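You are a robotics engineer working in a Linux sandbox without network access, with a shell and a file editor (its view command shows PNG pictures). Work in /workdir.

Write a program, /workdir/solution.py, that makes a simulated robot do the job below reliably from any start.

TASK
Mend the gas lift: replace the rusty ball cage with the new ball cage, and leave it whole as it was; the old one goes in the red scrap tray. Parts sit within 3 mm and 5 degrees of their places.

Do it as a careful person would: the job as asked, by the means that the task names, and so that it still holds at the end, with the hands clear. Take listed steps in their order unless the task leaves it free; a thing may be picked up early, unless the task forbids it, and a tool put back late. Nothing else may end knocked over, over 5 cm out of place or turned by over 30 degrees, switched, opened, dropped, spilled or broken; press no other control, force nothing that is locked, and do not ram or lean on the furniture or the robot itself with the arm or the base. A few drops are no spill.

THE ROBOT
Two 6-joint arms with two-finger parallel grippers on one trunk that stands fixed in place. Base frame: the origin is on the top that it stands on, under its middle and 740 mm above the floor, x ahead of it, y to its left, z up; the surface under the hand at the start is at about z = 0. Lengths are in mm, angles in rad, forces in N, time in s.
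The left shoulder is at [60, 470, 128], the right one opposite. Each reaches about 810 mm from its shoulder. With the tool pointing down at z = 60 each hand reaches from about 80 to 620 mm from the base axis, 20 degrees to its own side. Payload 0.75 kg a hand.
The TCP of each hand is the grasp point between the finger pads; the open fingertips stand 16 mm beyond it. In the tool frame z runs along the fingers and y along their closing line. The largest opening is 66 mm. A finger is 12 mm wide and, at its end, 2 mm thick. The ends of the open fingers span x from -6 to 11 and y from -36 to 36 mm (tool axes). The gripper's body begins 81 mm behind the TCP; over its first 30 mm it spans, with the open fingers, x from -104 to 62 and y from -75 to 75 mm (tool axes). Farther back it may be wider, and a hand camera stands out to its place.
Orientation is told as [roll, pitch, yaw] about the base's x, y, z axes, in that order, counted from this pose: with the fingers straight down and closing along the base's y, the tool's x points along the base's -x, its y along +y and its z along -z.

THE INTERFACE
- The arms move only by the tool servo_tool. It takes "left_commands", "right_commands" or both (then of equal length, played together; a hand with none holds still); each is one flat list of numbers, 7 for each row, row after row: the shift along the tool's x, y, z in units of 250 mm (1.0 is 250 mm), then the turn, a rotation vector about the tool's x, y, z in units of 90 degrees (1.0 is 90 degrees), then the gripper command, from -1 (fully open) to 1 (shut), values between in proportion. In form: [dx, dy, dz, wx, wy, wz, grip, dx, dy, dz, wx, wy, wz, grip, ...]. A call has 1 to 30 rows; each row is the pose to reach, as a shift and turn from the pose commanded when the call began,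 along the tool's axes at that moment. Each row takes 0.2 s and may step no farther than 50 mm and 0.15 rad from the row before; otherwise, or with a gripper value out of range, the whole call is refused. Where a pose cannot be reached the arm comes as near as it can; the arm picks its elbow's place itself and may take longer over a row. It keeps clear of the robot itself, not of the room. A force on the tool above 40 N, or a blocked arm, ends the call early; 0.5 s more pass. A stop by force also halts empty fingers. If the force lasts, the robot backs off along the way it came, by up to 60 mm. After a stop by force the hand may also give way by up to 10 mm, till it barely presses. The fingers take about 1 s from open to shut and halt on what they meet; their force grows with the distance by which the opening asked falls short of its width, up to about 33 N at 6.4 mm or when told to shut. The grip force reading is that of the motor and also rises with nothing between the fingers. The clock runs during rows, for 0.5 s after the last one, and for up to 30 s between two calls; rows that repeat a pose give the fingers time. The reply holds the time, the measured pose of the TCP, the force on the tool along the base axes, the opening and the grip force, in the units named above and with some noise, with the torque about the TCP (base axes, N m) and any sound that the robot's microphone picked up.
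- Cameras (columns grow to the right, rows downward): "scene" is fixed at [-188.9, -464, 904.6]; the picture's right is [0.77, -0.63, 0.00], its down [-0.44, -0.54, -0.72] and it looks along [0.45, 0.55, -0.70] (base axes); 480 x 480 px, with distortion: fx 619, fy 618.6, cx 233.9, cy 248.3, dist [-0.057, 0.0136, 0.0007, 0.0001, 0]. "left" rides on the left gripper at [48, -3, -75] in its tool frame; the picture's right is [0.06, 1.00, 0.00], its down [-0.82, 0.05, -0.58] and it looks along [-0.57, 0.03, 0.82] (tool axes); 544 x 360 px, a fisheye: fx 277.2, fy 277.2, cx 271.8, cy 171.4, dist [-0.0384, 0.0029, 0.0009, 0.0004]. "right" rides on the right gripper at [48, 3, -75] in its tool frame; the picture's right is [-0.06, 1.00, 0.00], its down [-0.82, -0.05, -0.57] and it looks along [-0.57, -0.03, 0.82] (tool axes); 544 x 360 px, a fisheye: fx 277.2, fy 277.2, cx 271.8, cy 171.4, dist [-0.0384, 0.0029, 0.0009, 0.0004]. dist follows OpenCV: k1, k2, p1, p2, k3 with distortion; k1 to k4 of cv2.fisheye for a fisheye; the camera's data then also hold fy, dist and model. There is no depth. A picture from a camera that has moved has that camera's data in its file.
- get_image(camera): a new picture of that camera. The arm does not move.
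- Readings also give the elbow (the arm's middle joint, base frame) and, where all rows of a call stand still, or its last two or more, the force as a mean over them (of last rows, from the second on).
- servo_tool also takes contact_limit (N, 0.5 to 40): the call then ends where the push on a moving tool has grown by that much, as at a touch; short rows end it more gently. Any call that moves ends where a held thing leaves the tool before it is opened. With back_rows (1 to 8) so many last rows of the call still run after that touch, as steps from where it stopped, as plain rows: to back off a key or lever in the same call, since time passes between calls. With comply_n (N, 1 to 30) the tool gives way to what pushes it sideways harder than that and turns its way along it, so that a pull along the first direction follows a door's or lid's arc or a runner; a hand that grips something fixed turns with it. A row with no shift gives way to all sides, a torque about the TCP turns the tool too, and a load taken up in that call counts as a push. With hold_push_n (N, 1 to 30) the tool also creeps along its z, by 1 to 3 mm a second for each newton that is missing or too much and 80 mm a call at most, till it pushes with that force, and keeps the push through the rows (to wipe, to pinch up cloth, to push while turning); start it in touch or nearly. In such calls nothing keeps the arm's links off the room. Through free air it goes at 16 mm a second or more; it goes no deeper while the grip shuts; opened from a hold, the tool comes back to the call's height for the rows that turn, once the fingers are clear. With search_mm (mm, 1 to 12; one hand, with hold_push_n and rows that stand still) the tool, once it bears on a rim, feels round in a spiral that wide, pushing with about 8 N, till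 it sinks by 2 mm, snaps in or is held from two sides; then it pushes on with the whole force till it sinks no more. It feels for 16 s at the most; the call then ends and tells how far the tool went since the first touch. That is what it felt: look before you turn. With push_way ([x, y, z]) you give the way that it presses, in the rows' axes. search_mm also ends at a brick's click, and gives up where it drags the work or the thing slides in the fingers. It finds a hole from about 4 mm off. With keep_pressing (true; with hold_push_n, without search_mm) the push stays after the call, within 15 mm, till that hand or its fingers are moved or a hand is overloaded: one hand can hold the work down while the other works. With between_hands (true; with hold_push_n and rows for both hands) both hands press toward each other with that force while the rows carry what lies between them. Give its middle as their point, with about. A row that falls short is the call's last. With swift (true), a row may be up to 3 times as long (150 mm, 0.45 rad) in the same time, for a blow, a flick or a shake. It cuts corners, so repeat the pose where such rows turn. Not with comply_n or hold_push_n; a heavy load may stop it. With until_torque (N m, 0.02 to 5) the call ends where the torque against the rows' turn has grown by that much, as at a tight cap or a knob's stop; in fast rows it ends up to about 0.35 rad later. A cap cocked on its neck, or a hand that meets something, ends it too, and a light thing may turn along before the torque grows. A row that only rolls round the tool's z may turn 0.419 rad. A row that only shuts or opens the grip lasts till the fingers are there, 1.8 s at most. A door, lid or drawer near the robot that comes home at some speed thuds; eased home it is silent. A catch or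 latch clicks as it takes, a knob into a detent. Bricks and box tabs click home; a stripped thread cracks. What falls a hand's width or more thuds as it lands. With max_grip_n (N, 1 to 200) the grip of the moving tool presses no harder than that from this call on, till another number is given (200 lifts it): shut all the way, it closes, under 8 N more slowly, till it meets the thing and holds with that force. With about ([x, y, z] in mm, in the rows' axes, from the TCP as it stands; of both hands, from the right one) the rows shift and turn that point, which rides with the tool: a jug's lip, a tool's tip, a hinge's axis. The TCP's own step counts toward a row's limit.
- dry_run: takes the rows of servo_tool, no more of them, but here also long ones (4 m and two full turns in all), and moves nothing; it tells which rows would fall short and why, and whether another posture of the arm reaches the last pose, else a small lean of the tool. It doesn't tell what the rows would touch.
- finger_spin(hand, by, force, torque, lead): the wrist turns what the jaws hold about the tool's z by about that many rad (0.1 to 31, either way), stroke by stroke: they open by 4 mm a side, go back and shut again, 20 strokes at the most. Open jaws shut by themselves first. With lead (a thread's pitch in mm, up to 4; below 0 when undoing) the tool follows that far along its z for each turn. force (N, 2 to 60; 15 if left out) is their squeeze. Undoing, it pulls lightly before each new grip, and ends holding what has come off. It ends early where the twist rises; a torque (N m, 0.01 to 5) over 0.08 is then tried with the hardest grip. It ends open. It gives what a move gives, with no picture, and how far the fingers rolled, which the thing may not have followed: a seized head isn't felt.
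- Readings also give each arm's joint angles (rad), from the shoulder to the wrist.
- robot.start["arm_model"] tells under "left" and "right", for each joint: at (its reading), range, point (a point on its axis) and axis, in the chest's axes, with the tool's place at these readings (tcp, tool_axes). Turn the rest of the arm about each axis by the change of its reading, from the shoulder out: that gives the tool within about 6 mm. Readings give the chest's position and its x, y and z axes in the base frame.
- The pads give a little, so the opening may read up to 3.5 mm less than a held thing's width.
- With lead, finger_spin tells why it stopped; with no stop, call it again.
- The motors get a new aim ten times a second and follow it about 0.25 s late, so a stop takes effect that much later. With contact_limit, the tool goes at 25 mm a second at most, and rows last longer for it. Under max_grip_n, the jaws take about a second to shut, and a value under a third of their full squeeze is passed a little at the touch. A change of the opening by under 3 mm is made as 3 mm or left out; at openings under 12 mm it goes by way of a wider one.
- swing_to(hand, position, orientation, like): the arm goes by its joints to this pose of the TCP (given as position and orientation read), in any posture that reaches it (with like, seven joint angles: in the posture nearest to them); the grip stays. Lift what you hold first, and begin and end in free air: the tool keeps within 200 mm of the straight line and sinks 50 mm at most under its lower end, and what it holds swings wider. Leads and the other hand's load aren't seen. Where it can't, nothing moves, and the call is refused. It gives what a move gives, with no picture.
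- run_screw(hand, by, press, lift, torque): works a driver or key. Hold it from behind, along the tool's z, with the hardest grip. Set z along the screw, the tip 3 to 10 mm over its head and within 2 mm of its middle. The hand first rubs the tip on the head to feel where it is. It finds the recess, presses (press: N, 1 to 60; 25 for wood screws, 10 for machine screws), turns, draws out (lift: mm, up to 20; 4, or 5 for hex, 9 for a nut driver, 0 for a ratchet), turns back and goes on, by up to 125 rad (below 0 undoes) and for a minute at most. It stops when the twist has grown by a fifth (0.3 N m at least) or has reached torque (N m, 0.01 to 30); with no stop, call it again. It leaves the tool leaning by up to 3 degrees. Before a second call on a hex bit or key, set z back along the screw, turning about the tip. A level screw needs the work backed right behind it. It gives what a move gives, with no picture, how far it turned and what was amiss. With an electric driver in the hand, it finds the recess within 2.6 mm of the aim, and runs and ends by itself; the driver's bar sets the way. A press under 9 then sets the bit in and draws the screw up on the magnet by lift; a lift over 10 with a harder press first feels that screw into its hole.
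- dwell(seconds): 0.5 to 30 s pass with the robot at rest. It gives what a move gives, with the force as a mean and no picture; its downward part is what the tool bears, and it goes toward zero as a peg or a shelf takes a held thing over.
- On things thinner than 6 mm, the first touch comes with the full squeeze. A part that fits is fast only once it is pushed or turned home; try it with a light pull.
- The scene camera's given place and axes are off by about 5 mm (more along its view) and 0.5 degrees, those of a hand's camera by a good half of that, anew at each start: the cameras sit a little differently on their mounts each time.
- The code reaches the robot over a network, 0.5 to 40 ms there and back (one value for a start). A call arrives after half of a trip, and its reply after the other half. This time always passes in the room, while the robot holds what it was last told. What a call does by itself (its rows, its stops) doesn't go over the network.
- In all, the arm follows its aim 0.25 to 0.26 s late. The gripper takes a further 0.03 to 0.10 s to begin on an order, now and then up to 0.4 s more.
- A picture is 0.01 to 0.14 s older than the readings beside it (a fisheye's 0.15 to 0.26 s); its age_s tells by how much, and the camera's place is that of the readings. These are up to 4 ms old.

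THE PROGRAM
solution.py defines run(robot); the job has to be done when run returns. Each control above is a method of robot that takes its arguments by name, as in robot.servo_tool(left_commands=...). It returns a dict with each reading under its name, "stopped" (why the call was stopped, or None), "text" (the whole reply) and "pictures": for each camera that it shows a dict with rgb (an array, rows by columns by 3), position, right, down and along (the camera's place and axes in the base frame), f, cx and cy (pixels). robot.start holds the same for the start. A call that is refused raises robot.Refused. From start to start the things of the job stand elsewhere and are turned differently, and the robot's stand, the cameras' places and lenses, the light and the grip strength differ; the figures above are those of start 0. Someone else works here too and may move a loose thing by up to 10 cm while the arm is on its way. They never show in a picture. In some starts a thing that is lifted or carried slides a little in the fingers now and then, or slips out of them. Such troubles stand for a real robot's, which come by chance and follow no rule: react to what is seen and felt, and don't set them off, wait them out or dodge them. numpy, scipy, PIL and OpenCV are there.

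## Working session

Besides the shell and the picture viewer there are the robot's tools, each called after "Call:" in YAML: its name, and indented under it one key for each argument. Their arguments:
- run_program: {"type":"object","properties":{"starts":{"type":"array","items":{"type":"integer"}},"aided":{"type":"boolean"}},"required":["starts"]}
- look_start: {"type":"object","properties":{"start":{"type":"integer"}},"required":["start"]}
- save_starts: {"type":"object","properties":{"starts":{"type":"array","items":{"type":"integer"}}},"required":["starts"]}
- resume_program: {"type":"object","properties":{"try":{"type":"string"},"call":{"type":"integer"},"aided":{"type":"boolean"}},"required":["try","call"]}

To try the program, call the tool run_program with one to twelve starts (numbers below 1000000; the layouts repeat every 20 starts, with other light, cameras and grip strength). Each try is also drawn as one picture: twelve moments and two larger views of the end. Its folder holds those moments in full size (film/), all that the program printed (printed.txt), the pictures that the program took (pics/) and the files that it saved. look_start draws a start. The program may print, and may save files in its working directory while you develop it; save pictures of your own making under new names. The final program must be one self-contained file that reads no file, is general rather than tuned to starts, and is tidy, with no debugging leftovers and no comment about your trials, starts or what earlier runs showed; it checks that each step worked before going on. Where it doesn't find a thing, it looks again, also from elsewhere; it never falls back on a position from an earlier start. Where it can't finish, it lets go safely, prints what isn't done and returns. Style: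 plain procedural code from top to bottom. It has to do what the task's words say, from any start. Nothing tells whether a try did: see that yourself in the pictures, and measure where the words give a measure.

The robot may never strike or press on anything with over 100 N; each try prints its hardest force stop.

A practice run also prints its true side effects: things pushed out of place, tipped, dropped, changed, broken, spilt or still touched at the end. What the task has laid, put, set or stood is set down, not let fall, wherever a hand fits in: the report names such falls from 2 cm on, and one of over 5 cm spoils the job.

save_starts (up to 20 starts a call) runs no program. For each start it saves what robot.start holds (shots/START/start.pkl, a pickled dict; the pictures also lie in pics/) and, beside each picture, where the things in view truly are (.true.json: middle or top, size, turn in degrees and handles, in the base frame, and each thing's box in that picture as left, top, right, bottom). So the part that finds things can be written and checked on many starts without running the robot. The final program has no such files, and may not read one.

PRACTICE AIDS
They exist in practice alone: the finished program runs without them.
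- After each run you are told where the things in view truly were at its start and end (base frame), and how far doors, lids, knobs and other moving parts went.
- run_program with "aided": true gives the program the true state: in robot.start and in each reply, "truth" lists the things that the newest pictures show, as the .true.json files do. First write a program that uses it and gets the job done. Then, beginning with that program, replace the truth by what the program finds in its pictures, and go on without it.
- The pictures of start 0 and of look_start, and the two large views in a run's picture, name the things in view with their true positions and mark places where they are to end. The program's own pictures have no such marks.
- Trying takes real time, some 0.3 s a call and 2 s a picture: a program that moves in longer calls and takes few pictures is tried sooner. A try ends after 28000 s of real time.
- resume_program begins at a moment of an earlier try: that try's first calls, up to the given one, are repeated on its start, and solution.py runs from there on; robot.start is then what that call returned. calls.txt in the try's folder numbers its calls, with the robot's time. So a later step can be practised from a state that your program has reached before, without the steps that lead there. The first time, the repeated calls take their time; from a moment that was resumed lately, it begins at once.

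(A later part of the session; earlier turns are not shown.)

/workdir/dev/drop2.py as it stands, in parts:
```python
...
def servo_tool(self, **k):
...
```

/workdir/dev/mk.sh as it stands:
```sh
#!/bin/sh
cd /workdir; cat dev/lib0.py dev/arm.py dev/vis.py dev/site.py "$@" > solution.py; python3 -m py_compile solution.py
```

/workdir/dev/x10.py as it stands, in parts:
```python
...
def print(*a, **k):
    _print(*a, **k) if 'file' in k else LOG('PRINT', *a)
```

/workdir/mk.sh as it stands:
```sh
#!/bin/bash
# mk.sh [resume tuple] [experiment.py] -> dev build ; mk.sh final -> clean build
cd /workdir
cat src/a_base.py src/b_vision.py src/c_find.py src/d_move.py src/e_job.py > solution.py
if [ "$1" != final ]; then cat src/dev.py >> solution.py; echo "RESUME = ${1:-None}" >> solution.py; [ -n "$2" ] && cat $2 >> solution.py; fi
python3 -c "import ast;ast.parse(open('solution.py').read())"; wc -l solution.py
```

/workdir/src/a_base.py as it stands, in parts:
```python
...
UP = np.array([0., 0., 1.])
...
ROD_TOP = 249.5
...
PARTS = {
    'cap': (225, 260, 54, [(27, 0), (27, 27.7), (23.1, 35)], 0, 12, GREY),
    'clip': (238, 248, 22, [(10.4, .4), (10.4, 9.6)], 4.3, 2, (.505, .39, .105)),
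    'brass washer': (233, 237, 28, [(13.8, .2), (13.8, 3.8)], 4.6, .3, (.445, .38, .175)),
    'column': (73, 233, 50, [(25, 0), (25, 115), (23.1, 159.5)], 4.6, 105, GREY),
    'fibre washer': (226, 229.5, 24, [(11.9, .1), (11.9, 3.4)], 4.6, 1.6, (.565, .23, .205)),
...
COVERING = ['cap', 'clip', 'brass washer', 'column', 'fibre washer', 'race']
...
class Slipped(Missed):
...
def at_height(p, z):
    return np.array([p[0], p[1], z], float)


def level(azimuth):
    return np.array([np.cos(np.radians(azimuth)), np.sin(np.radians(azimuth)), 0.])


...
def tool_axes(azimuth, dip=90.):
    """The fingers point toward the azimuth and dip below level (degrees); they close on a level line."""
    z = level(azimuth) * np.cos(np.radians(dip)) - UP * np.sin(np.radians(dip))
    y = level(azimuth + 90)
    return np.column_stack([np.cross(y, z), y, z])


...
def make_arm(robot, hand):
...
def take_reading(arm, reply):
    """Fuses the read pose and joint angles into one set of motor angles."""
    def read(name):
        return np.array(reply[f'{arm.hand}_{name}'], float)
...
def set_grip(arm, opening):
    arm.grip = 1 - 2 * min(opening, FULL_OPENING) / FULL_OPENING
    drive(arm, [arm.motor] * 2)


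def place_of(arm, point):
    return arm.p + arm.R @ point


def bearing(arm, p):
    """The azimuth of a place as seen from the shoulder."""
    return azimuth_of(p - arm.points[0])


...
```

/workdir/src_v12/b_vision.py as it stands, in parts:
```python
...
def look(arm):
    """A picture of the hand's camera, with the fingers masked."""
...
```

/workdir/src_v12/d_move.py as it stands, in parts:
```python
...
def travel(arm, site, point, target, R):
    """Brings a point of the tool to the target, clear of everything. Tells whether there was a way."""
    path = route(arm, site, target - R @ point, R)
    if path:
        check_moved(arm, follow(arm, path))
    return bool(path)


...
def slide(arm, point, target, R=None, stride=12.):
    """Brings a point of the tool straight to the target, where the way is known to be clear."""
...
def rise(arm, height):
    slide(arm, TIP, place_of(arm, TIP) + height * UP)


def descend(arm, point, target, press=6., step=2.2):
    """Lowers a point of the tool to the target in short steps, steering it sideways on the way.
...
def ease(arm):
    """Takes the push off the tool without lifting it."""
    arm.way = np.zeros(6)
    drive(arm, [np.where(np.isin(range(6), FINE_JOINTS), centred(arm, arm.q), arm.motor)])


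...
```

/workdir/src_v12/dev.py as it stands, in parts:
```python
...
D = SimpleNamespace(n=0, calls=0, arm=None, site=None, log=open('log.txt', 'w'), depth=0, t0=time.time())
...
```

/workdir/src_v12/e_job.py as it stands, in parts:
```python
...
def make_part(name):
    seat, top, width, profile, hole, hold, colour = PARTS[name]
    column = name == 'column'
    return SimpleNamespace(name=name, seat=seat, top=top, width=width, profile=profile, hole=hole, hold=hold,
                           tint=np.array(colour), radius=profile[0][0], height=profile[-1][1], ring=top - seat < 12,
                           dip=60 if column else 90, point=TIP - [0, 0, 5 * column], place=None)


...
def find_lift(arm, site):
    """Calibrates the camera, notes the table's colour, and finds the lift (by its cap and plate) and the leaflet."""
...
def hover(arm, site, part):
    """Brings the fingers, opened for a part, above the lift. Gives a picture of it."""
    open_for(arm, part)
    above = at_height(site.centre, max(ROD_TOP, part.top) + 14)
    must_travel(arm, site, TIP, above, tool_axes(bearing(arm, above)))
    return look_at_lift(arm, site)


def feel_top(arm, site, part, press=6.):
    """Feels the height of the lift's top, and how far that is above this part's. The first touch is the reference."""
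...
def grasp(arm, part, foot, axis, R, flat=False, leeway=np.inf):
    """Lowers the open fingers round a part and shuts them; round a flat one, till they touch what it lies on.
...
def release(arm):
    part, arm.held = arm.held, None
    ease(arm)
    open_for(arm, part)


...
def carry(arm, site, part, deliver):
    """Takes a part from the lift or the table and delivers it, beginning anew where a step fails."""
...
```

View /workdir/v/out.png

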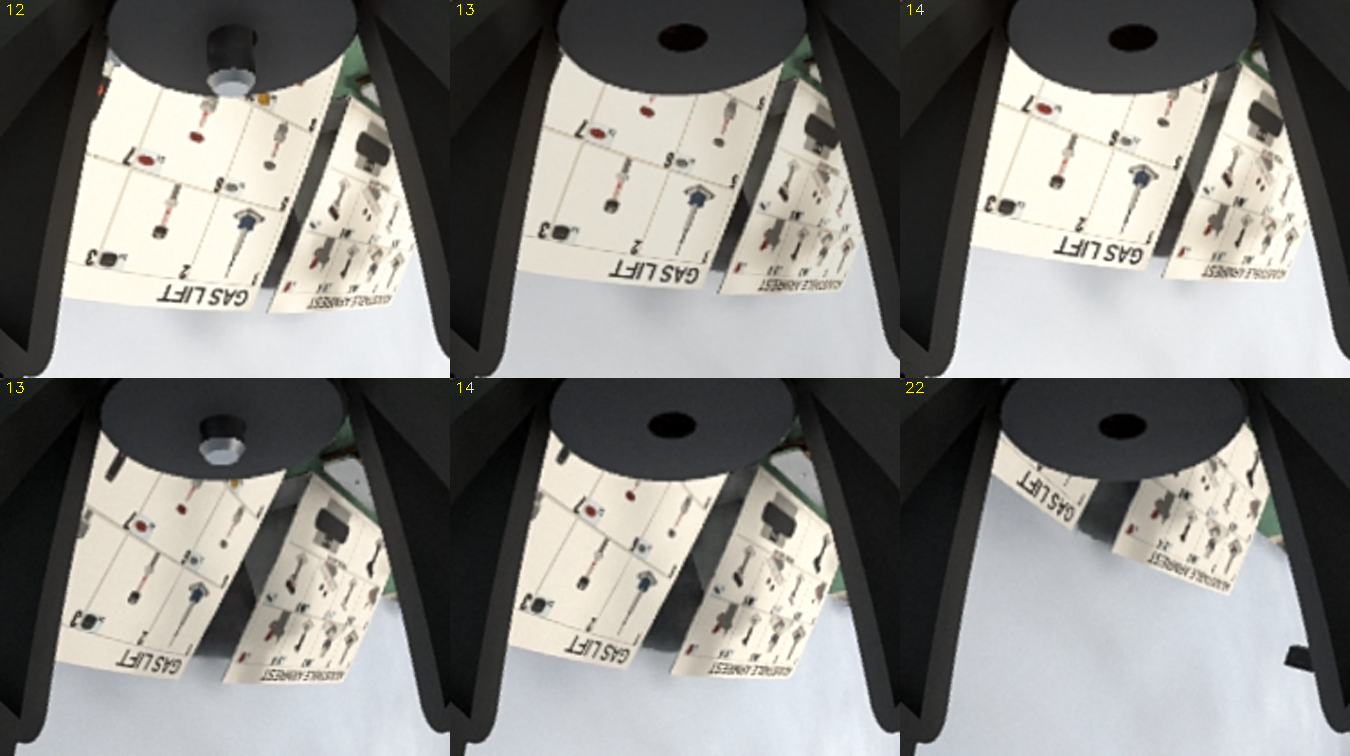

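```bash
cd /workdir; cat > dev/x12.py <<'E'
def swift(arm, shifts):
    rows = [x for s in shifts for x in (*(arm.R.T @ np.array(s, float) / 250), 0, 0, 0, arm.grip)]
    take_reading(arm, arm.robot.servo_tool(right_commands=[float(x) for x in rows], swift=True))
def fresh(robot):
    arm = make_arm(robot, 'right')
    parts = {name: make_part(name) for name in PARTS}
    site = SimpleNamespace(parts=parts, stack=[parts[name] for name in ['rusty cage'] + COVERING[::-1]], centre=None, offset=arm.offset, touch=None)
    find_lift(arm, site)
    for name in COVERING[:3]: carry(arm, site, parts[name], park)
    part = parts['column']; part.hold = 140
    hover(arm, site, part)
    height, excess = feel_top(arm, site, part)
    foot = at_height(site.centre, height - part.top + part.seat); az = bearing(arm, foot)
    R = tool_axes(az, 66)
    rise(arm, 30)
    slide(arm, part.point, at_height(foot, ROD_TOP + 20), R)
    grasp(arm, part, foot, UP, R)
    out = []
    def regrasp():
        release(arm); set_grip(arm, 0); arm.held = part
    for action in ('none', 'dwell', 'regrasp', 'knock', 'jerk', 'drop', 'none'):
        ease(arm); base = place_of(arm, part.foot); top = place_of(arm, part.foot + 158 * part.axis)
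        if action == 'dwell': slide(arm, part.foot, base + 10 * UP, R); robot.dwell(seconds=20)
        if action == 'regrasp': regrasp()
        if action == 'knock':
            slide(arm, part.foot, base + 10 * UP, R); swift(arm, [s * 8 * level(az + 90) for s in (1, -1, 1, -1, 0, 0)])
        if action == 'jerk':
            slide(arm, part.foot, base + 5 * UP, R); swift(arm, [s * UP for s in (20, -12, 20, -12, 0, 0)])
        if action == 'drop':
            slide(arm, part.foot, base + 5 * UP, R); up = place_of(arm, part.foot)[2] - base[2]; release(arm)
            slide(arm, part.foot, base, R); set_grip(arm, 0); arm.held = part
        slide(arm, part.foot, base + 32 * UP, R)
        look(arm); seen = [t['centre'][2] for t in D.truth if t['name'] == 'fibre washer']
        for k in range(6):
            point = part.foot + 158 * part.axis
            aim = top + level(137 * k) * np.sqrt(k) * 1.3
            slide(arm, point, aim + 29 * UP, R)
            if not descend(arm, point, aim - 7 * UP, 7) or place_of(arm, part.foot)[2] < base[2] + 6.5: break
        out.append((action, seen, k, round(place_of(arm, part.foot)[2] - base[2])))
    print(out)
E
./mk.sh None dev/x12.py
```

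```text
1488 solution.py
```

Call:
run_program:
  starts: [2,173,177,170]
  aided: true

```text
start 2: the program ran to its end; ended at 301 s after 294 calls; force stops 0; side effects: lift column is still touched; picture: runs/067_start2/film.png
truly, at the start (base frame, mm): new ball cage middle [167.0, 83.0, 22.0], turned -90.0 degrees; outer column middle [287.0, -87.0, 153.0], turned -90.0 degrees; column end cap middle [287.0, -86.0, 243.0], turned -90.0 degrees; red scrap tray top [287.0, 102.0, 4.0], turned -59.0 degrees; arm pad middle [342.0, 449.0, 37.0], turned -90.0 degrees; pad plate middle [420.0, 449.0, 21.0], turned -90.0 degrees; armrest leaflet middle [566.0, 604.0, 133.0], turned -90.0 degrees; armrest column middle [367.0, 835.0, 105.0], turned -90.0 degrees
truly, at the end (base frame, mm): new ball cage middle [167.0, 83.0, 22.0], turned -90.0 degrees; outer column middle [287.0, -87.0, 153.0], turned -88.0 degrees; brass washer middle [266.0, -337.0, 2.0], turned -125.0 degrees; column end cap middle [304.0, -469.0, 18.0], turned -146.0 degrees; red scrap tray top [287.0, 102.0, 4.0], turned -59.0 degrees; scrap tray middle [287.0, 102.0, 14.0], turned -59.0 degrees; arm pad middle [342.0, 449.0, 37.0], turned -90.0 degrees; gas lift leaflet middle [520.0, 73.0, 133.0], turned -93.0 degrees; pad plate middle [420.0, 449.0, 21.0], turned -90.0 degrees; armrest leaflet middle [566.0, 604.0, 133.0], turned -90.0 degrees; armrest column middle [367.0, 835.0, 105.0], turned -90.0 degrees
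[('none', [], 0, 0), ('dwell', [], 0, 0), ('regrasp', [], 0, 0), ('knock', [], 0, 0), ('jerk', [], 0, 0), ('drop', [], 1, 1), ('none', [], 0, 0)]

start 173: the program ran to its end; ended at 304 s after 301 calls; force stops 0; side effects: lift column is still touched; picture: runs/067_start173/film.png
truly, at the start (base frame, mm): new ball cage middle [167.0, 12.0, 22.0], turned -90.0 degrees; outer column middle [287.0, -157.0, 153.0], turned -90.0 degrees; column end cap middle [287.0, -157.0, 243.0], turned -90.0 degrees; red scrap tray top [302.0, 75.0, 4.0], turned -108.0 degrees; arm pad middle [342.0, 378.0, 37.0], turned -90.0 degrees; pad plate middle [420.0, 378.0, 21.0], turned -90.0 degrees; armrest leaflet middle [566.0, 533.0, 133.0], turned -90.0 degrees; armrest column middle [367.0, 764.0, 105.0], turned -90.0 degrees; height trigger middle [227.0, 738.0, 31.0], turned -90.0 degrees; post collar middle [292.0, 778.0, 24.0], turned -90.0 degrees
truly, at the end (base frame, mm): new ball cage middle [167.0, 12.0, 22.0], turned -90.0 degrees; outer column middle [287.0, -158.0, 153.0], turned -81.0 degrees; retaining clip middle [291.0, -396.0, 5.0], turned -137.0 degrees; column end cap middle [302.0, -472.0, 18.0], turned -143.0 degrees; red scrap tray top [302.0, 75.0, 4.0], turned -108.0 degrees; arm pad middle [342.0, 378.0, 37.0], turned -90.0 degrees; scrap tray middle [302.0, 75.0, 14.0], turned -108.0 degrees; gas lift leaflet middle [531.0, 18.0, 133.0], turned -88.0 degrees; pad plate middle [420.0, 378.0, 21.0], turned -90.0 degrees; armrest leaflet middle [566.0, 533.0, 133.0], turned -90.0 degrees; armrest column middle [367.0, 764.0, 105.0], turned -90.0 degrees; height trigger middle [227.0, 738.0, 31.0], turned -90.0 degrees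; post collar middle [292.0, 778.0, 24.0], turned -90.0 degrees
[('none', [], 0, 0), ('dwell', [], 0, 0), ('regrasp', [], 0, 1), ('knock', [], 0, 0), ('jerk', [], 0, 0), ('drop', [], 3, 4), ('none', [], 0, 0)]

start 177: the program ran to its end; ended at 311 s after 308 calls; force stops 0; side effects: lift column is still touched; picture: runs/067_start177/film.png
truly, at the start (base frame, mm): new ball cage middle [167.0, 83.0, 22.0], turned -90.0 degrees; outer column middle [287.0, -87.0, 153.0], turned -90.0 degrees; column end cap middle [287.0, -86.0, 243.0], turned -90.0 degrees; red scrap tray top [288.0, 117.0, 4.0], turned -85.0 degrees; arm pad middle [342.0, 449.0, 37.0], turned -90.0 degrees; pad plate middle [420.0, 449.0, 21.0], turned -90.0 degrees; armrest leaflet middle [566.0, 604.0, 133.0], turned -90.0 degrees; armrest column middle [367.0, 835.0, 105.0], turned -90.0 degrees
truly, at the end (base frame, mm): new ball cage middle [167.0, 83.0, 22.0], turned -90.0 degrees; outer column middle [288.0, -86.0, 153.0], turned -81.0 degrees; brass washer middle [272.0, -322.0, 2.0], turned -114.0 degrees; retaining clip middle [300.0, -379.0, 5.0], turned -134.0 degrees; column end cap middle [313.0, -457.0, 18.0], turned -147.0 degrees; red scrap tray top [288.0, 117.0, 4.0], turned -85.0 degrees; arm pad middle [342.0, 449.0, 37.0], turned -90.0 degrees; scrap tray middle [288.0, 117.0, 14.0], turned -85.0 degrees; gas lift leaflet middle [509.0, 103.0, 133.0], turned -103.0 degrees; pad plate middle [420.0, 449.0, 21.0], turned -90.0 degrees; armrest leaflet middle [566.0, 604.0, 133.0], turned -90.0 degrees; armrest column middle [367.0, 835.0, 105.0], turned -90.0 degrees
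[('none', [], 0, 0), ('dwell', [], 0, 0), ('regrasp', [], 0, 1), ('knock', [], 0, 1), ('jerk', [], 0, 0), ('drop', [], 3, 2), ('none', [], 0, 0)]

start 170: the program ran to its end; ended at 311 s after 311 calls; force stops 0; side effects: lift column is still touched; picture: runs/067_start170/film.png
truly, at the start (base frame, mm): new ball cage middle [167.0, 12.0, 22.0], turned -90.0 degrees; outer column middle [287.0, -157.0, 153.0], turned -90.0 degrees; column end cap middle [287.0, -157.0, 243.0], turned -90.0 degrees; red scrap tray top [304.0, 9.0, 4.0], turned -57.0 degrees; arm pad middle [342.0, 378.0, 37.0], turned -90.0 degrees; pad plate middle [420.0, 378.0, 21.0], turned -90.0 degrees; armrest leaflet middle [566.0, 533.0, 133.0], turned -90.0 degrees; armrest column middle [367.0, 764.0, 105.0], turned -90.0 degrees; height trigger middle [227.0, 738.0, 31.0], turned -90.0 degrees; post collar middle [292.0, 778.0, 24.0], turned -90.0 degrees
truly, at the end (base frame, mm): new ball cage middle [167.0, 12.0, 22.0], turned -90.0 degrees; outer column middle [288.0, -157.0, 153.0], turned -81.0 degrees; red scrap tray top [304.0, 9.0, 4.0], turned -57.0 degrees; scrap tray middle [304.0, 9.0, 14.0], turned -57.0 degrees; arm pad middle [342.0, 378.0, 37.0], turned -90.0 degrees; gas lift leaflet middle [537.0, 8.0, 133.0], turned -88.0 degrees; pad plate middle [420.0, 378.0, 21.0], turned -90.0 degrees; armrest leaflet middle [566.0, 533.0, 133.0], turned -90.0 degrees; armrest column middle [367.0, 764.0, 105.0], turned -90.0 degrees; height trigger middle [227.0, 738.0, 31.0], turned -90.0 degrees; post collar middle [292.0, 778.0, 24.0], turned -90.0 degrees
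[('none', [], 0, 1), ('dwell', [], 0, 0), ('regrasp', [], 0, 1), ('knock', [], 0, 0), ('jerk', [], 0, 0), ('drop', [], 3, 3), ('none', [], 0, 0)]
```

```bash
cd /workdir; python3 - <<'E'
s=open('/workdir/dev/x12.py').read()
s=s.replace("part.hold = 140","part.hold = 148").replace("tool_axes(az, 66)","tool_axes(az, 70)")
s=s.replace("    print(out)\n","""    slide(arm, part.foot, base + 120 * UP, R)
    slide(arm, part.foot, base + 185 * UP, tool_axes(az, 66))
    site.stack.remove(part)
    travel(arm, site, part.foot, at_height(site.centre, ROD_TOP + 22) - 110 * (level(az) + level(az + 90)), tool_axes(az, 60))
    look(arm)
    print(out, [t['centre'][2] for t in D.truth if t['name'] == 'fibre washer'])
""")
open('/workdir/dev/x12.py','w').write(s)
E
./mk.sh None dev/x12.py
```

```text
1493 solution.py
```

Call:
run_program:
  starts: [173,177,170]
  aided: true

```text
start 173: the program ran to its end; ended at 312 s after 304 calls; force stops 0; side effects: lift column is still touched; picture: runs/068_start173/film.png
truly, at the start (base frame, mm): new ball cage middle [167.0, 12.0, 22.0], turned -90.0 degrees; outer column middle [287.0, -157.0, 153.0], turned -90.0 degrees; column end cap middle [287.0, -157.0, 243.0], turned -90.0 degrees; red scrap tray top [302.0, 75.0, 4.0], turned -108.0 degrees; arm pad middle [342.0, 378.0, 37.0], turned -90.0 degrees; pad plate middle [420.0, 378.0, 21.0], turned -90.0 degrees; armrest leaflet middle [566.0, 533.0, 133.0], turned -90.0 degrees; armrest column middle [367.0, 764.0, 105.0], turned -90.0 degrees; height trigger middle [227.0, 738.0, 31.0], turned -90.0 degrees; post collar middle [292.0, 778.0, 24.0], turned -90.0 degrees
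truly, at the end (base frame, mm): rubber bumper middle [287.0, -158.0, 206.0], turned -90.0 degrees; bearing race middle [287.0, -158.0, 214.0], turned -90.0 degrees; new ball cage middle [167.0, 12.0, 22.0], turned -90.0 degrees; bearing race middle [287.0, -158.0, 224.0], turned -90.0 degrees; fibre washer middle [287.0, -158.0, 228.0], turned -104.0 degrees; outer column middle [301.0, -324.0, 347.0], turned -82.0 degrees; brass washer middle [267.0, -341.0, 2.0], turned -113.0 degrees; retaining clip middle [292.0, -396.0, 5.0], turned -132.0 degrees; column end cap middle [302.0, -473.0, 18.0], turned -144.0 degrees; rusty ball cage middle [287.0, -158.0, 219.0], turned -90.0 degrees; red scrap tray top [302.0, 75.0, 4.0], turned -108.0 degrees; arm pad middle [342.0, 378.0, 37.0], turned -90.0 degrees; pad plate middle [420.0, 378.0, 21.0], turned -90.0 degrees; armrest leaflet middle [566.0, 533.0, 133.0], turned -90.0 degrees; armrest column middle [367.0, 764.0, 105.0], turned -90.0 degrees; height trigger middle [227.0, 738.0, 31.0], turned -90.0 degrees
[('none', [256.0], 0, 0), ('dwell', [], 0, 0), ('regrasp', [], 0, 1), ('knock', [], 0, 0), ('jerk', [], 0, 0), ('drop', [], 3, 3), ('none', [], 0, 0)] [228.0]

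start 177: the program ran to its end; ended at 315 s after 305 calls; force stops 0; side effects: lift column is still touched; picture: runs/068_start177/film.png
truly, at the start (base frame, mm): new ball cage middle [167.0, 83.0, 22.0], turned -90.0 degrees; outer column middle [287.0, -87.0, 153.0], turned -90.0 degrees; column end cap middle [287.0, -86.0, 243.0], turned -90.0 degrees; red scrap tray top [288.0, 117.0, 4.0], turned -85.0 degrees; arm pad middle [342.0, 449.0, 37.0], turned -90.0 degrees; pad plate middle [420.0, 449.0, 21.0], turned -90.0 degrees; armrest leaflet middle [566.0, 604.0, 133.0], turned -90.0 degrees; armrest column middle [367.0, 835.0, 105.0], turned -90.0 degrees
truly, at the end (base frame, mm): rubber bumper middle [287.0, -86.0, 206.0], turned -95.0 degrees; bearing race middle [287.0, -86.0, 214.0], turned -95.0 degrees; new ball cage middle [167.0, 83.0, 22.0], turned -90.0 degrees; bearing race middle [287.0, -86.0, 224.0], turned -95.0 degrees; fibre washer middle [287.0, -86.0, 228.0], turned -93.0 degrees; outer column middle [312.0, -253.0, 346.0], turned -82.0 degrees; brass washer middle [271.0, -325.0, 2.0], turned -125.0 degrees; retaining clip middle [298.0, -382.0, 5.0], turned -132.0 degrees; rusty ball cage middle [287.0, -86.0, 219.0], turned -95.0 degrees; red scrap tray top [288.0, 117.0, 4.0], turned -85.0 degrees; arm pad middle [342.0, 449.0, 37.0], turned -90.0 degrees; pad plate middle [420.0, 449.0, 21.0], turned -90.0 degrees; armrest leaflet middle [566.0, 604.0, 133.0], turned -90.0 degrees; armrest column middle [367.0, 835.0, 105.0], turned -90.0 degrees
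[('none', [257.0], 0, 0), ('dwell', [252.0], 0, 0), ('regrasp', [], 0, 0), ('knock', [259.0], 0, 0), ('jerk', [260.0], 0, 0), ('drop', [254.0], 3, 4), ('none', [], 0, 0)] [228.0]

start 170: the program ran to its end; ended at 310 s after 301 calls; force stops 0; side effects: lift column is still touched; picture: runs/068_start170/film.png
truly, at the start (base frame, mm): new ball cage middle [167.0, 12.0, 22.0], turned -90.0 degrees; outer column middle [287.0, -157.0, 153.0], turned -90.0 degrees; column end cap middle [287.0, -157.0, 243.0], turned -90.0 degrees; red scrap tray top [304.0, 9.0, 4.0], turned -57.0 degrees; arm pad middle [342.0, 378.0, 37.0], turned -90.0 degrees; pad plate middle [420.0, 378.0, 21.0], turned -90.0 degrees; armrest leaflet middle [566.0, 533.0, 133.0], turned -90.0 degrees; armrest column middle [367.0, 764.0, 105.0], turned -90.0 degrees; height trigger middle [227.0, 738.0, 31.0], turned -90.0 degrees; post collar middle [292.0, 778.0, 24.0], turned -90.0 degrees
truly, at the end (base frame, mm): rubber bumper middle [287.0, -157.0, 206.0], turned -89.0 degrees; bearing race middle [287.0, -157.0, 214.0], turned -89.0 degrees; new ball cage middle [167.0, 12.0, 22.0], turned -90.0 degrees; bearing race middle [287.0, -157.0, 224.0], turned -89.0 degrees; fibre washer middle [287.0, -157.0, 228.0], turned -89.0 degrees; outer column middle [306.0, -324.0, 337.0], turned -81.0 degrees; brass washer middle [275.0, -341.0, 2.0], turned -113.0 degrees; retaining clip middle [299.0, -395.0, 5.0], turned -139.0 degrees; column end cap middle [309.0, -471.0, 18.0], turned -143.0 degrees; rusty ball cage middle [287.0, -157.0, 219.0], turned -89.0 degrees; red scrap tray top [304.0, 9.0, 4.0], turned -57.0 degrees; arm pad middle [342.0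, 378.0, 37.0], turned -90.0 degrees; pad plate middle [420.0, 378.0, 21.0], turned -90.0 degrees; armrest leaflet middle [566.0, 533.0, 133.0], turned -90.0 degrees; armrest column middle [367.0, 764.0, 105.0], turned -90.0 degrees; height trigger middle [227.0, 738.0, 31.0], turned -90.0 degrees
[('none', [], 0, 0), ('dwell', [], 0, 0), ('regrasp', [], 0, 0), ('knock', [], 0, 0), ('jerk', [], 0, 0), ('drop', [], 3, 4), ('none', [], 0, 0)] [228.0]
```

```bash
cd /workdir
cat > dev/x13.py <<'E'
def fresh(robot):
    arm = make_arm(robot, 'right')
    parts = {name: make_part(name) for name in PARTS}
    site = SimpleNamespace(parts=parts, stack=[parts[name] for name in ['rusty cage'] + COVERING[::-1]], centre=None, offset=arm.offset, touch=None)
    find_lift(arm, site)
    for name in COVERING[:3]: carry(arm, site, parts[name], park)
    part = parts['column']
    hover(arm, site, part)
    height, excess = feel_top(arm, site, part)
    foot = at_height(site.centre, height - part.top + part.seat); az = bearing(arm, foot)
    R = tool_axes(az, part.dip)
    rise(arm, 30)
    slide(arm, part.point, at_height(foot, ROD_TOP + 20), R)
    grasp(arm, part, foot, UP, R)
    base = place_of(arm, part.foot)
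    slide(arm, part.foot, base + 34 * UP + 9 * level(az + 90), R, 4); f = arm.force, place_of(arm, part.foot) - base
    slide(arm, part.foot, base + 45 * UP, R)
    slide(arm, part.foot, at_height(place_of(arm, part.foot), ROD_TOP + 14), R)
    site.stack.remove(part)
    travel(arm, site, part.foot, at_height(site.centre, ROD_TOP + 22) - 110 * (level(az) + level(az + 90)), R)
    look(arm)
    print('LIFT', [t['centre'][2] for t in D.truth if t['name'] == 'fibre washer'], *f)
E
./mk.sh None dev/x13.py
```

```text
1470 solution.py
```

Call:
run_program:
  starts: [170,161,2,179,173,177]
  aided: true

```text
start 170: the program ran to its end; ended at 163 s after 139 calls; force stops 0; side effects: lift column is still touched; picture: runs/069_start170/film.png
truly, at the start (base frame, mm): new ball cage middle [167.0, 12.0, 22.0], turned -90.0 degrees; outer column middle [287.0, -157.0, 153.0], turned -90.0 degrees; column end cap middle [287.0, -157.0, 243.0], turned -90.0 degrees; red scrap tray top [304.0, 9.0, 4.0], turned -57.0 degrees; arm pad middle [342.0, 378.0, 37.0], turned -90.0 degrees; pad plate middle [420.0, 378.0, 21.0], turned -90.0 degrees; armrest leaflet middle [566.0, 533.0, 133.0], turned -90.0 degrees; armrest column middle [367.0, 764.0, 105.0], turned -90.0 degrees; height trigger middle [227.0, 738.0, 31.0], turned -90.0 degrees; post collar middle [292.0, 778.0, 24.0], turned -90.0 degrees
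truly, at the end (base frame, mm): rubber bumper middle [287.0, -157.0, 206.0], turned -91.0 degrees; bearing race middle [287.0, -157.0, 214.0], turned -91.0 degrees; new ball cage middle [167.0, 12.0, 22.0], turned -90.0 degrees; bearing race middle [287.0, -157.0, 224.0], turned -91.0 degrees; outer column middle [313.0, -308.0, 351.0], turned -88.0 degrees; brass washer middle [273.0, -341.0, 2.0], turned -112.0 degrees; retaining clip middle [300.0, -395.0, 5.0], turned -131.0 degrees; rusty ball cage middle [287.0, -157.0, 219.0], turned -91.0 degrees; red scrap tray top [304.0, 9.0, 4.0], turned -57.0 degrees; arm pad middle [342.0, 378.0, 37.0], turned -90.0 degrees; pad plate middle [420.0, 378.0, 21.0], turned -90.0 degrees; armrest leaflet middle [566.0, 533.0, 133.0], turned -90.0 degrees; armrest column middle [367.0, 764.0, 105.0], turned -90.0 degrees; height trigger middle [227.0, 738.0, 31.0], turned -90.0 degrees; post collar middle [292.0, 778.0, 24.0], turned -90.0 degrees
LIFT [] [  3.2  -5.8 -10.0] [-2.6 -3.0 29.2]

start 161: the program ran to its end; ended at 160 s after 140 calls; force stops 0; side effects: lift column is still touched; picture: runs/069_start161/film.png
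truly, at the start (base frame, mm): new ball cage middle [238.0, 12.0, 22.0], turned -90.0 degrees; outer column middle [358.0, -157.0, 153.0], turned -90.0 degrees; column end cap middle [358.0, -157.0, 243.0], turned -90.0 degrees; red scrap tray top [366.0, -19.0, 4.0], turned -95.0 degrees; arm pad middle [413.0, 378.0, 37.0], turned -90.0 degrees; pad plate middle [491.0, 378.0, 21.0], turned -90.0 degrees; height trigger middle [298.0, 738.0, 31.0], turned -90.0 degrees; armrest column middle [438.0, 764.0, 105.0], turned -90.0 degrees; armrest leaflet middle [637.0, 533.0, 133.0], turned -90.0 degrees; post collar middle [363.0, 778.0, 24.0], turned -90.0 degrees
truly, at the end (base frame, mm): rubber bumper middle [358.0, -157.0, 206.0], turned -91.0 degrees; bearing race middle [358.0, -157.0, 214.0], turned -101.0 degrees; new ball cage middle [238.0, 12.0, 22.0], turned -90.0 degrees; bearing race middle [357.0, -156.0, 248.0], turned -126.0 degrees; outer column middle [363.0, -308.0, 354.0], turned -89.0 degrees; brass washer middle [275.0, -333.0, 2.0], turned -114.0 degrees; retaining clip middle [300.0, -390.0, 5.0], turned -138.0 degrees; column end cap middle [311.0, -468.0, 18.0], turned -135.0 degrees; rusty ball cage middle [358.0, -157.0, 219.0], turned -98.0 degrees; red scrap tray top [366.0, -19.0, 4.0], turned -95.0 degrees; arm pad middle [413.0, 378.0, 37.0], turned -90.0 degrees; pad plate middle [491.0, 378.0, 21.0], turned -90.0 degrees; height trigger middle [298.0, 738.0, 31.0], turned -90.0 degrees; armrest column middle [438.0, 764.0, 105.0], turned -90.0 degrees; armrest leaflet middle [637.0, 533.0, 133.0], turned -90.0 degrees; post collar middle [363.0, 778.0, 24.0], turned -90.0 degrees
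LIFT [] [  0.3  -5.4 -10.4] [-1.9 -3.0 28.4]

start 2: the program ran to its end; ended at 163 s after 137 calls; force stops 0; side effects: lift column is still touched; picture: runs/069_start2/film.png
truly, at the start (base frame, mm): new ball cage middle [167.0, 83.0, 22.0], turned -90.0 degrees; outer column middle [287.0, -87.0, 153.0], turned -90.0 degrees; column end cap middle [287.0, -86.0, 243.0], turned -90.0 degrees; red scrap tray top [287.0, 102.0, 4.0], turned -59.0 degrees; arm pad middle [342.0, 449.0, 37.0], turned -90.0 degrees; pad plate middle [420.0, 449.0, 21.0], turned -90.0 degrees; armrest leaflet middle [566.0, 604.0, 133.0], turned -90.0 degrees; armrest column middle [367.0, 835.0, 105.0], turned -90.0 degrees
truly, at the end (base frame, mm): rubber bumper middle [287.0, -87.0, 206.0], turned -103.0 degrees; bearing race middle [287.0, -87.0, 214.0], turned -103.0 degrees; new ball cage middle [167.0, 83.0, 22.0], turned -90.0 degrees; bearing race middle [287.0, -86.0, 224.0], turned -100.0 degrees; fibre washer middle [287.0, -86.0, 228.0], turned -103.0 degrees; outer column middle [325.0, -233.0, 347.0], turned -89.0 degrees; brass washer middle [268.0, -336.0, 2.0], turned -126.0 degrees; column end cap middle [305.0, -469.0, 18.0], turned -148.0 degrees; rusty ball cage middle [287.0, -87.0, 219.0], turned -106.0 degrees; red scrap tray top [287.0, 102.0, 4.0], turned -59.0 degrees; arm pad middle [342.0, 449.0, 37.0], turned -90.0 degrees; pad plate middle [420.0, 449.0, 21.0], turned -90.0 degrees; armrest leaflet middle [566.0, 604.0, 133.0], turned -90.0 degrees; armrest column middle [367.0, 835.0, 105.0], turned -90.0 degrees
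LIFT [228.0] [ 1.3 -8.5 -9.5] [-1.8 -2.4 29.3]

start 179: the program ran to its end; ended at 158 s after 136 calls; force stops 0; side effects: lift column is still touched; picture: runs/069_start179/film.png
truly, at the start (base frame, mm): new ball cage middle [167.0, 83.0, 22.0], turned -90.0 degrees; outer column middle [287.0, -87.0, 153.0], turned -90.0 degrees; column end cap middle [287.0, -86.0, 243.0], turned -90.0 degrees; red scrap tray top [295.0, 57.0, 4.0], turned -67.0 degrees; arm pad middle [342.0, 449.0, 37.0], turned -90.0 degrees; pad plate middle [420.0, 449.0, 21.0], turned -90.0 degrees; armrest leaflet middle [566.0, 604.0, 133.0], turned -90.0 degrees; armrest column middle [367.0, 835.0, 105.0], turned -90.0 degrees
truly, at the end (base frame, mm): rubber bumper middle [287.0, -86.0, 206.0], turned -90.0 degrees; bearing race middle [287.0, -86.0, 214.0], turned -90.0 degrees; new ball cage middle [167.0, 83.0, 22.0], turned -90.0 degrees; bearing race middle [287.0, -86.0, 224.0], turned -90.0 degrees; fibre washer middle [287.0, -87.0, 228.0], turned -90.0 degrees; outer column middle [326.0, -235.0, 351.0], turned -89.0 degrees; brass washer middle [271.0, -343.0, 2.0], turned -117.0 degrees; retaining clip middle [294.0, -401.0, 5.0], turned -139.0 degrees; column end cap middle [302.0, -477.0, 18.0], turned -149.0 degrees; rusty ball cage middle [287.0, -86.0, 219.0], turned -90.0 degrees; red scrap tray top [295.0, 57.0, 4.0], turned -67.0 degrees; arm pad middle [342.0, 449.0, 37.0], turned -90.0 degrees; pad plate middle [420.0, 449.0, 21.0], turned -90.0 degrees; armrest leaflet middle [566.0, 604.0, 133.0], turned -90.0 degrees; armrest column middle [367.0, 835.0, 105.0], turned -90.0 degrees
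LIFT [228.0] [ 2.6 -6.1 -9.5] [-1.9 -2.3 29.8]

start 173: the program ran to its end; ended at 159 s after 138 calls; force stops 0; side effects: lift column is still touched; picture: runs/069_start173/film.png
truly, at the start (base frame, mm): new ball cage middle [167.0, 12.0, 22.0], turned -90.0 degrees; outer column middle [287.0, -157.0, 153.0], turned -90.0 degrees; column end cap middle [287.0, -157.0, 243.0], turned -90.0 degrees; red scrap tray top [302.0, 75.0, 4.0], turned -108.0 degrees; arm pad middle [342.0, 378.0, 37.0], turned -90.0 degrees; pad plate middle [420.0, 378.0, 21.0], turned -90.0 degrees; armrest leaflet middle [566.0, 533.0, 133.0], turned -90.0 degrees; armrest column middle [367.0, 764.0, 105.0], turned -90.0 degrees; height trigger middle [227.0, 738.0, 31.0], turned -90.0 degrees; post collar middle [292.0, 778.0, 24.0], turned -90.0 degrees
truly, at the end (base frame, mm): rubber bumper middle [287.0, -157.0, 206.0], turned -92.0 degrees; bearing race middle [287.0, -157.0, 214.0], turned -97.0 degrees; new ball cage middle [167.0, 12.0, 22.0], turned -90.0 degrees; bearing race middle [287.0, -157.0, 224.0], turned -97.0 degrees; fibre washer middle [287.0, -157.0, 228.0], turned -96.0 degrees; outer column middle [313.0, -306.0, 352.0], turned -83.0 degrees; brass washer middle [268.0, -340.0, 2.0], turned -111.0 degrees; retaining clip middle [293.0, -396.0, 5.0], turned -131.0 degrees; column end cap middle [302.0, -472.0, 18.0], turned -142.0 degrees; rusty ball cage middle [287.0, -157.0, 219.0], turned -100.0 degrees; red scrap tray top [302.0, 75.0, 4.0], turned -108.0 degrees; arm pad middle [342.0, 378.0, 37.0], turned -90.0 degrees; pad plate middle [420.0, 378.0, 21.0], turned -90.0 degrees; armrest leaflet middle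 [566.0, 533.0, 133.0], turned -90.0 degrees; armrest column middle [367.0, 764.0, 105.0], turned -90.0 degrees; height trigger middle [227.0, 738.0, 31.0], turned -90.0 degrees
LIFT [228.0] [ 0.6 -5.7 -9.7] [-2.6 -2.8 28.8]

start 177: the program ran to its end; ended at 163 s after 142 calls; force stops 0; side effects: lift column is still touched; picture: runs/069_start177/film.png
truly, at the start (base frame, mm): new ball cage middle [167.0, 83.0, 22.0], turned -90.0 degrees; outer column middle [287.0, -87.0, 153.0], turned -90.0 degrees; column end cap middle [287.0, -86.0, 243.0], turned -90.0 degrees; red scrap tray top [288.0, 117.0, 4.0], turned -85.0 degrees; arm pad middle [342.0, 449.0, 37.0], turned -90.0 degrees; pad plate middle [420.0, 449.0, 21.0], turned -90.0 degrees; armrest leaflet middle [566.0, 604.0, 133.0], turned -90.0 degrees; armrest column middle [367.0, 835.0, 105.0], turned -90.0 degrees
truly, at the end (base frame, mm): rubber bumper middle [287.0, -87.0, 206.0], turned -102.0 degrees; bearing race middle [285.0, -86.0, 249.0], turned -104.0 degrees; new ball cage middle [167.0, 83.0, 22.0], turned -90.0 degrees; bearing race middle [163.0, -58.0, 2.0], turned -139.0 degrees; fibre washer middle [59.0, 24.0, 2.0], turned 94.0 degrees; outer column middle [324.0, -230.0, 355.0], turned -87.0 degrees; brass washer middle [272.0, -324.0, 2.0], turned -118.0 degrees; retaining clip middle [299.0, -378.0, 5.0], turned -135.0 degrees; rusty ball cage middle [177.0, -88.0, 11.0], turned -18.0 degrees; red scrap tray top [288.0, 117.0, 4.0], turned -85.0 degrees; arm pad middle [342.0, 449.0, 37.0], turned -90.0 degrees; pad plate middle [420.0, 449.0, 21.0], turned -90.0 degrees; armrest leaflet middle [566.0, 604.0, 133.0], turned -90.0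 degrees; armrest column middle [367.0, 835.0, 105.0], turned -90.0 degrees
LIFT [2.0] [ -0.6  -9.2 -10.0] [-1.4 -4.2 30.4]
```

```bash
cd /workdir
grep -E "=====|FELT|GRASPED|PRINT|STOPPED|TEXT|LIFT|descended" runs/065_start170/log.txt | tail -42 | cut -c1-150; echo; for r in 043 044 049 051 055; do cat runs/${r}_start*/printed.txt; done | sed -E 's/[0-9]+\.[0-9]/N/' | sort | uniq -c | sort -rn
```

```text
[ 313  318.9] descended False miss [-0.4  0.1 -0.1]
[ 329  331.6] descended True miss [0.3 0.4 9.1]
[ 345  348.3] descended True miss [0.5 0.1 8.8]
[ 347  350.5] FELT column -0.2 at 232.8 tip [ 285.1 -153.7  234.0] (6,)
[ 361  363.2] descended True miss [-0.1 -0.1  8.8]
[ 363  365.5] FELT column -0.2 at 232.8 tip [ 285.7 -154.3  233.0] ()
[ 373  376.4] descended False miss [ 0.8 -0.1 -1.1]
[ 374  377.7] GRASPED column w 48.1 tip-foot [ -0.5   0.3 104.7]
[ 402  402.2] LIFT 0 2 [228.0]
[ 402  402.2] ===== column put_on real 583
[ 417  417.4] descended False miss [ 0.1  0.3 -1.0]
[ 429  427.3] descended False miss [-0.3 -0.5 -0.7]
[ 445  439.9] descended True miss [0.1 0.5 9.3]
[ 461  457.1] descended True miss [-0.0 -0.3  8.7]
[ 463  459.7] FELT column -0.3 at 232.7 tip [ 285.8 -154.2  233.5] (6,)
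[ 477  472.6] descended True miss [-0.1 -0.0  8.8]
[ 479  475.3] FELT column -0.2 at 232.8 tip [ 285.9 -154.1  233.2] ()
[ 489  486.2] descended False miss [ 0.0 -0.0  0.4]
[ 490  487.5] GRASPED column w 48.1 tip-foot [ -0.1   0.8 106.8]
[ 521  514.0] LIFT 0 0 [228.0]
[ 521  514.0] ===== column put_on real 768
[ 535  528.0] descended False miss [-0.1  0.4 -0.2]
[ 546  537.2] descended False miss [0.2 0.6 0.2]
[ 559  547.6] descended True miss [ 0.1  0.6 14.4]
[ 572  557.7] descended True miss [ 0.5  0.1 18.4]
[ 585  567.8] descended True miss [-0.6  0.6 18.9]
[ 598  577.8] descended True miss [ 0.2  0.9 18.9]
[ 612  588.6] descended True miss [-0.1 -1.3 20.0]
[ 625  598.8] descended True miss [-1.6  1.9 19.1]
[ 639  617.4] descended True miss [ 2.5  0.7 18.2]
[ 642  621.5] PRINT column: it sits askew in the fingers or jams, and needs a new hold; trying again
[ 715  678.9] descended True miss [-2.7 -0.5  2.8]
[ 717  681.3] GRASPED column w 48.1 tip-foot [ -2.5  -2.0 110.6]
[ 733  702.3] descended False miss [ 0.9 -0.8  0.4]
[ 744  711.7] descended False miss [0.9 0.5 0.1]
[ 758  722.9] descended True miss [ 0.4 -0.4 11.1]
[ 775  741.4] descended True miss [0.0 0.1 5.6]
[ 777  744.4] FELT column -3.4 at 229.6 tip [ 284.5 -153.0  230.1] (6,)
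[ 778  746.1] PRINT column: the lift's top is -3.4 mm off; trying again
[ 792  758.0] descended True miss [-0.2  0.1  5.5]
[ 794  760.2] FELT column -3.5 at 229.5 tip [ 285.2 -152.9  229.6] ()
[ 795  761.9] PRINT column: it is not on the lift; trying again

     55 Done: the new ball cage is in, the lift is whole, and the rusty cage lies in the scrap tray.
     40 fibre washer: it is not on the lift; trying again
     10 rusty cage: the scrap tray is not found within reach; trying again
      7 column: it sits askew in the fingers or jams, and needs a new hold; trying again
      6 rusty cage: the fingers did not shut squarely on it (N mm); trying again
      5 fibre washer: it slipped out of the fingers; trying again
      4 rusty cage: it slipped out of the fingers; trying again
      4 brass washer: it sits askew in the fingers or jams, and needs a new hold; trying again
      3 race: it slipped out of the fingers; trying again
      3 brass washer: it slipped out of the fingers; trying again
      2 race: it sits askew in the fingers or jams, and needs a new hold; trying again
      2 column: it slipped out of the fingers; trying again
      2 clip: the fingers did not shut squarely on it (N mm); trying again
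      2 clip: it sits askew in the fingers or jams, and needs a new hold; trying again
      2 Stopped: the fibre washer was not found within reach.
      2 Not done: scrap the rusty cage, put on the new cage, put on the race, put on the fibre washer, put on the column, put on the brass washer, put on the clip, put on the cap
      2 Not done: park the fibre washer, park the race, scrap the rusty cage, put on the new cage, put on the race, put on the fibre washer, put on the column, put on the brass washer, put on the clip, put on the cap
      1 race: the fingers did not shut squarely on it (N mm); trying again
      1 fibre washer: the lift does not look as it should; trying again
      1 fibre washer: the fingers did not shut squarely on it (N mm); trying again
      1 fibre washer: it is not in sight and may still be inside the column; trying again
      1 column: the lift does not look as it should; trying again
      1 cap: it sits askew in the fingers or jams, and needs a new hold; trying again
      1 The hand could not be withdrawn: there is no free place for the fibre washer
      1 Stopped: there is no free place for the fibre washer.
      1 Stopped: the rusty cage was not found within reach.
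      1 Stopped: the rusty cage could not be moved.
      1 Not done: put on the fibre washer, put on the column, put on the brass washer, put on the clip, put on the cap
```

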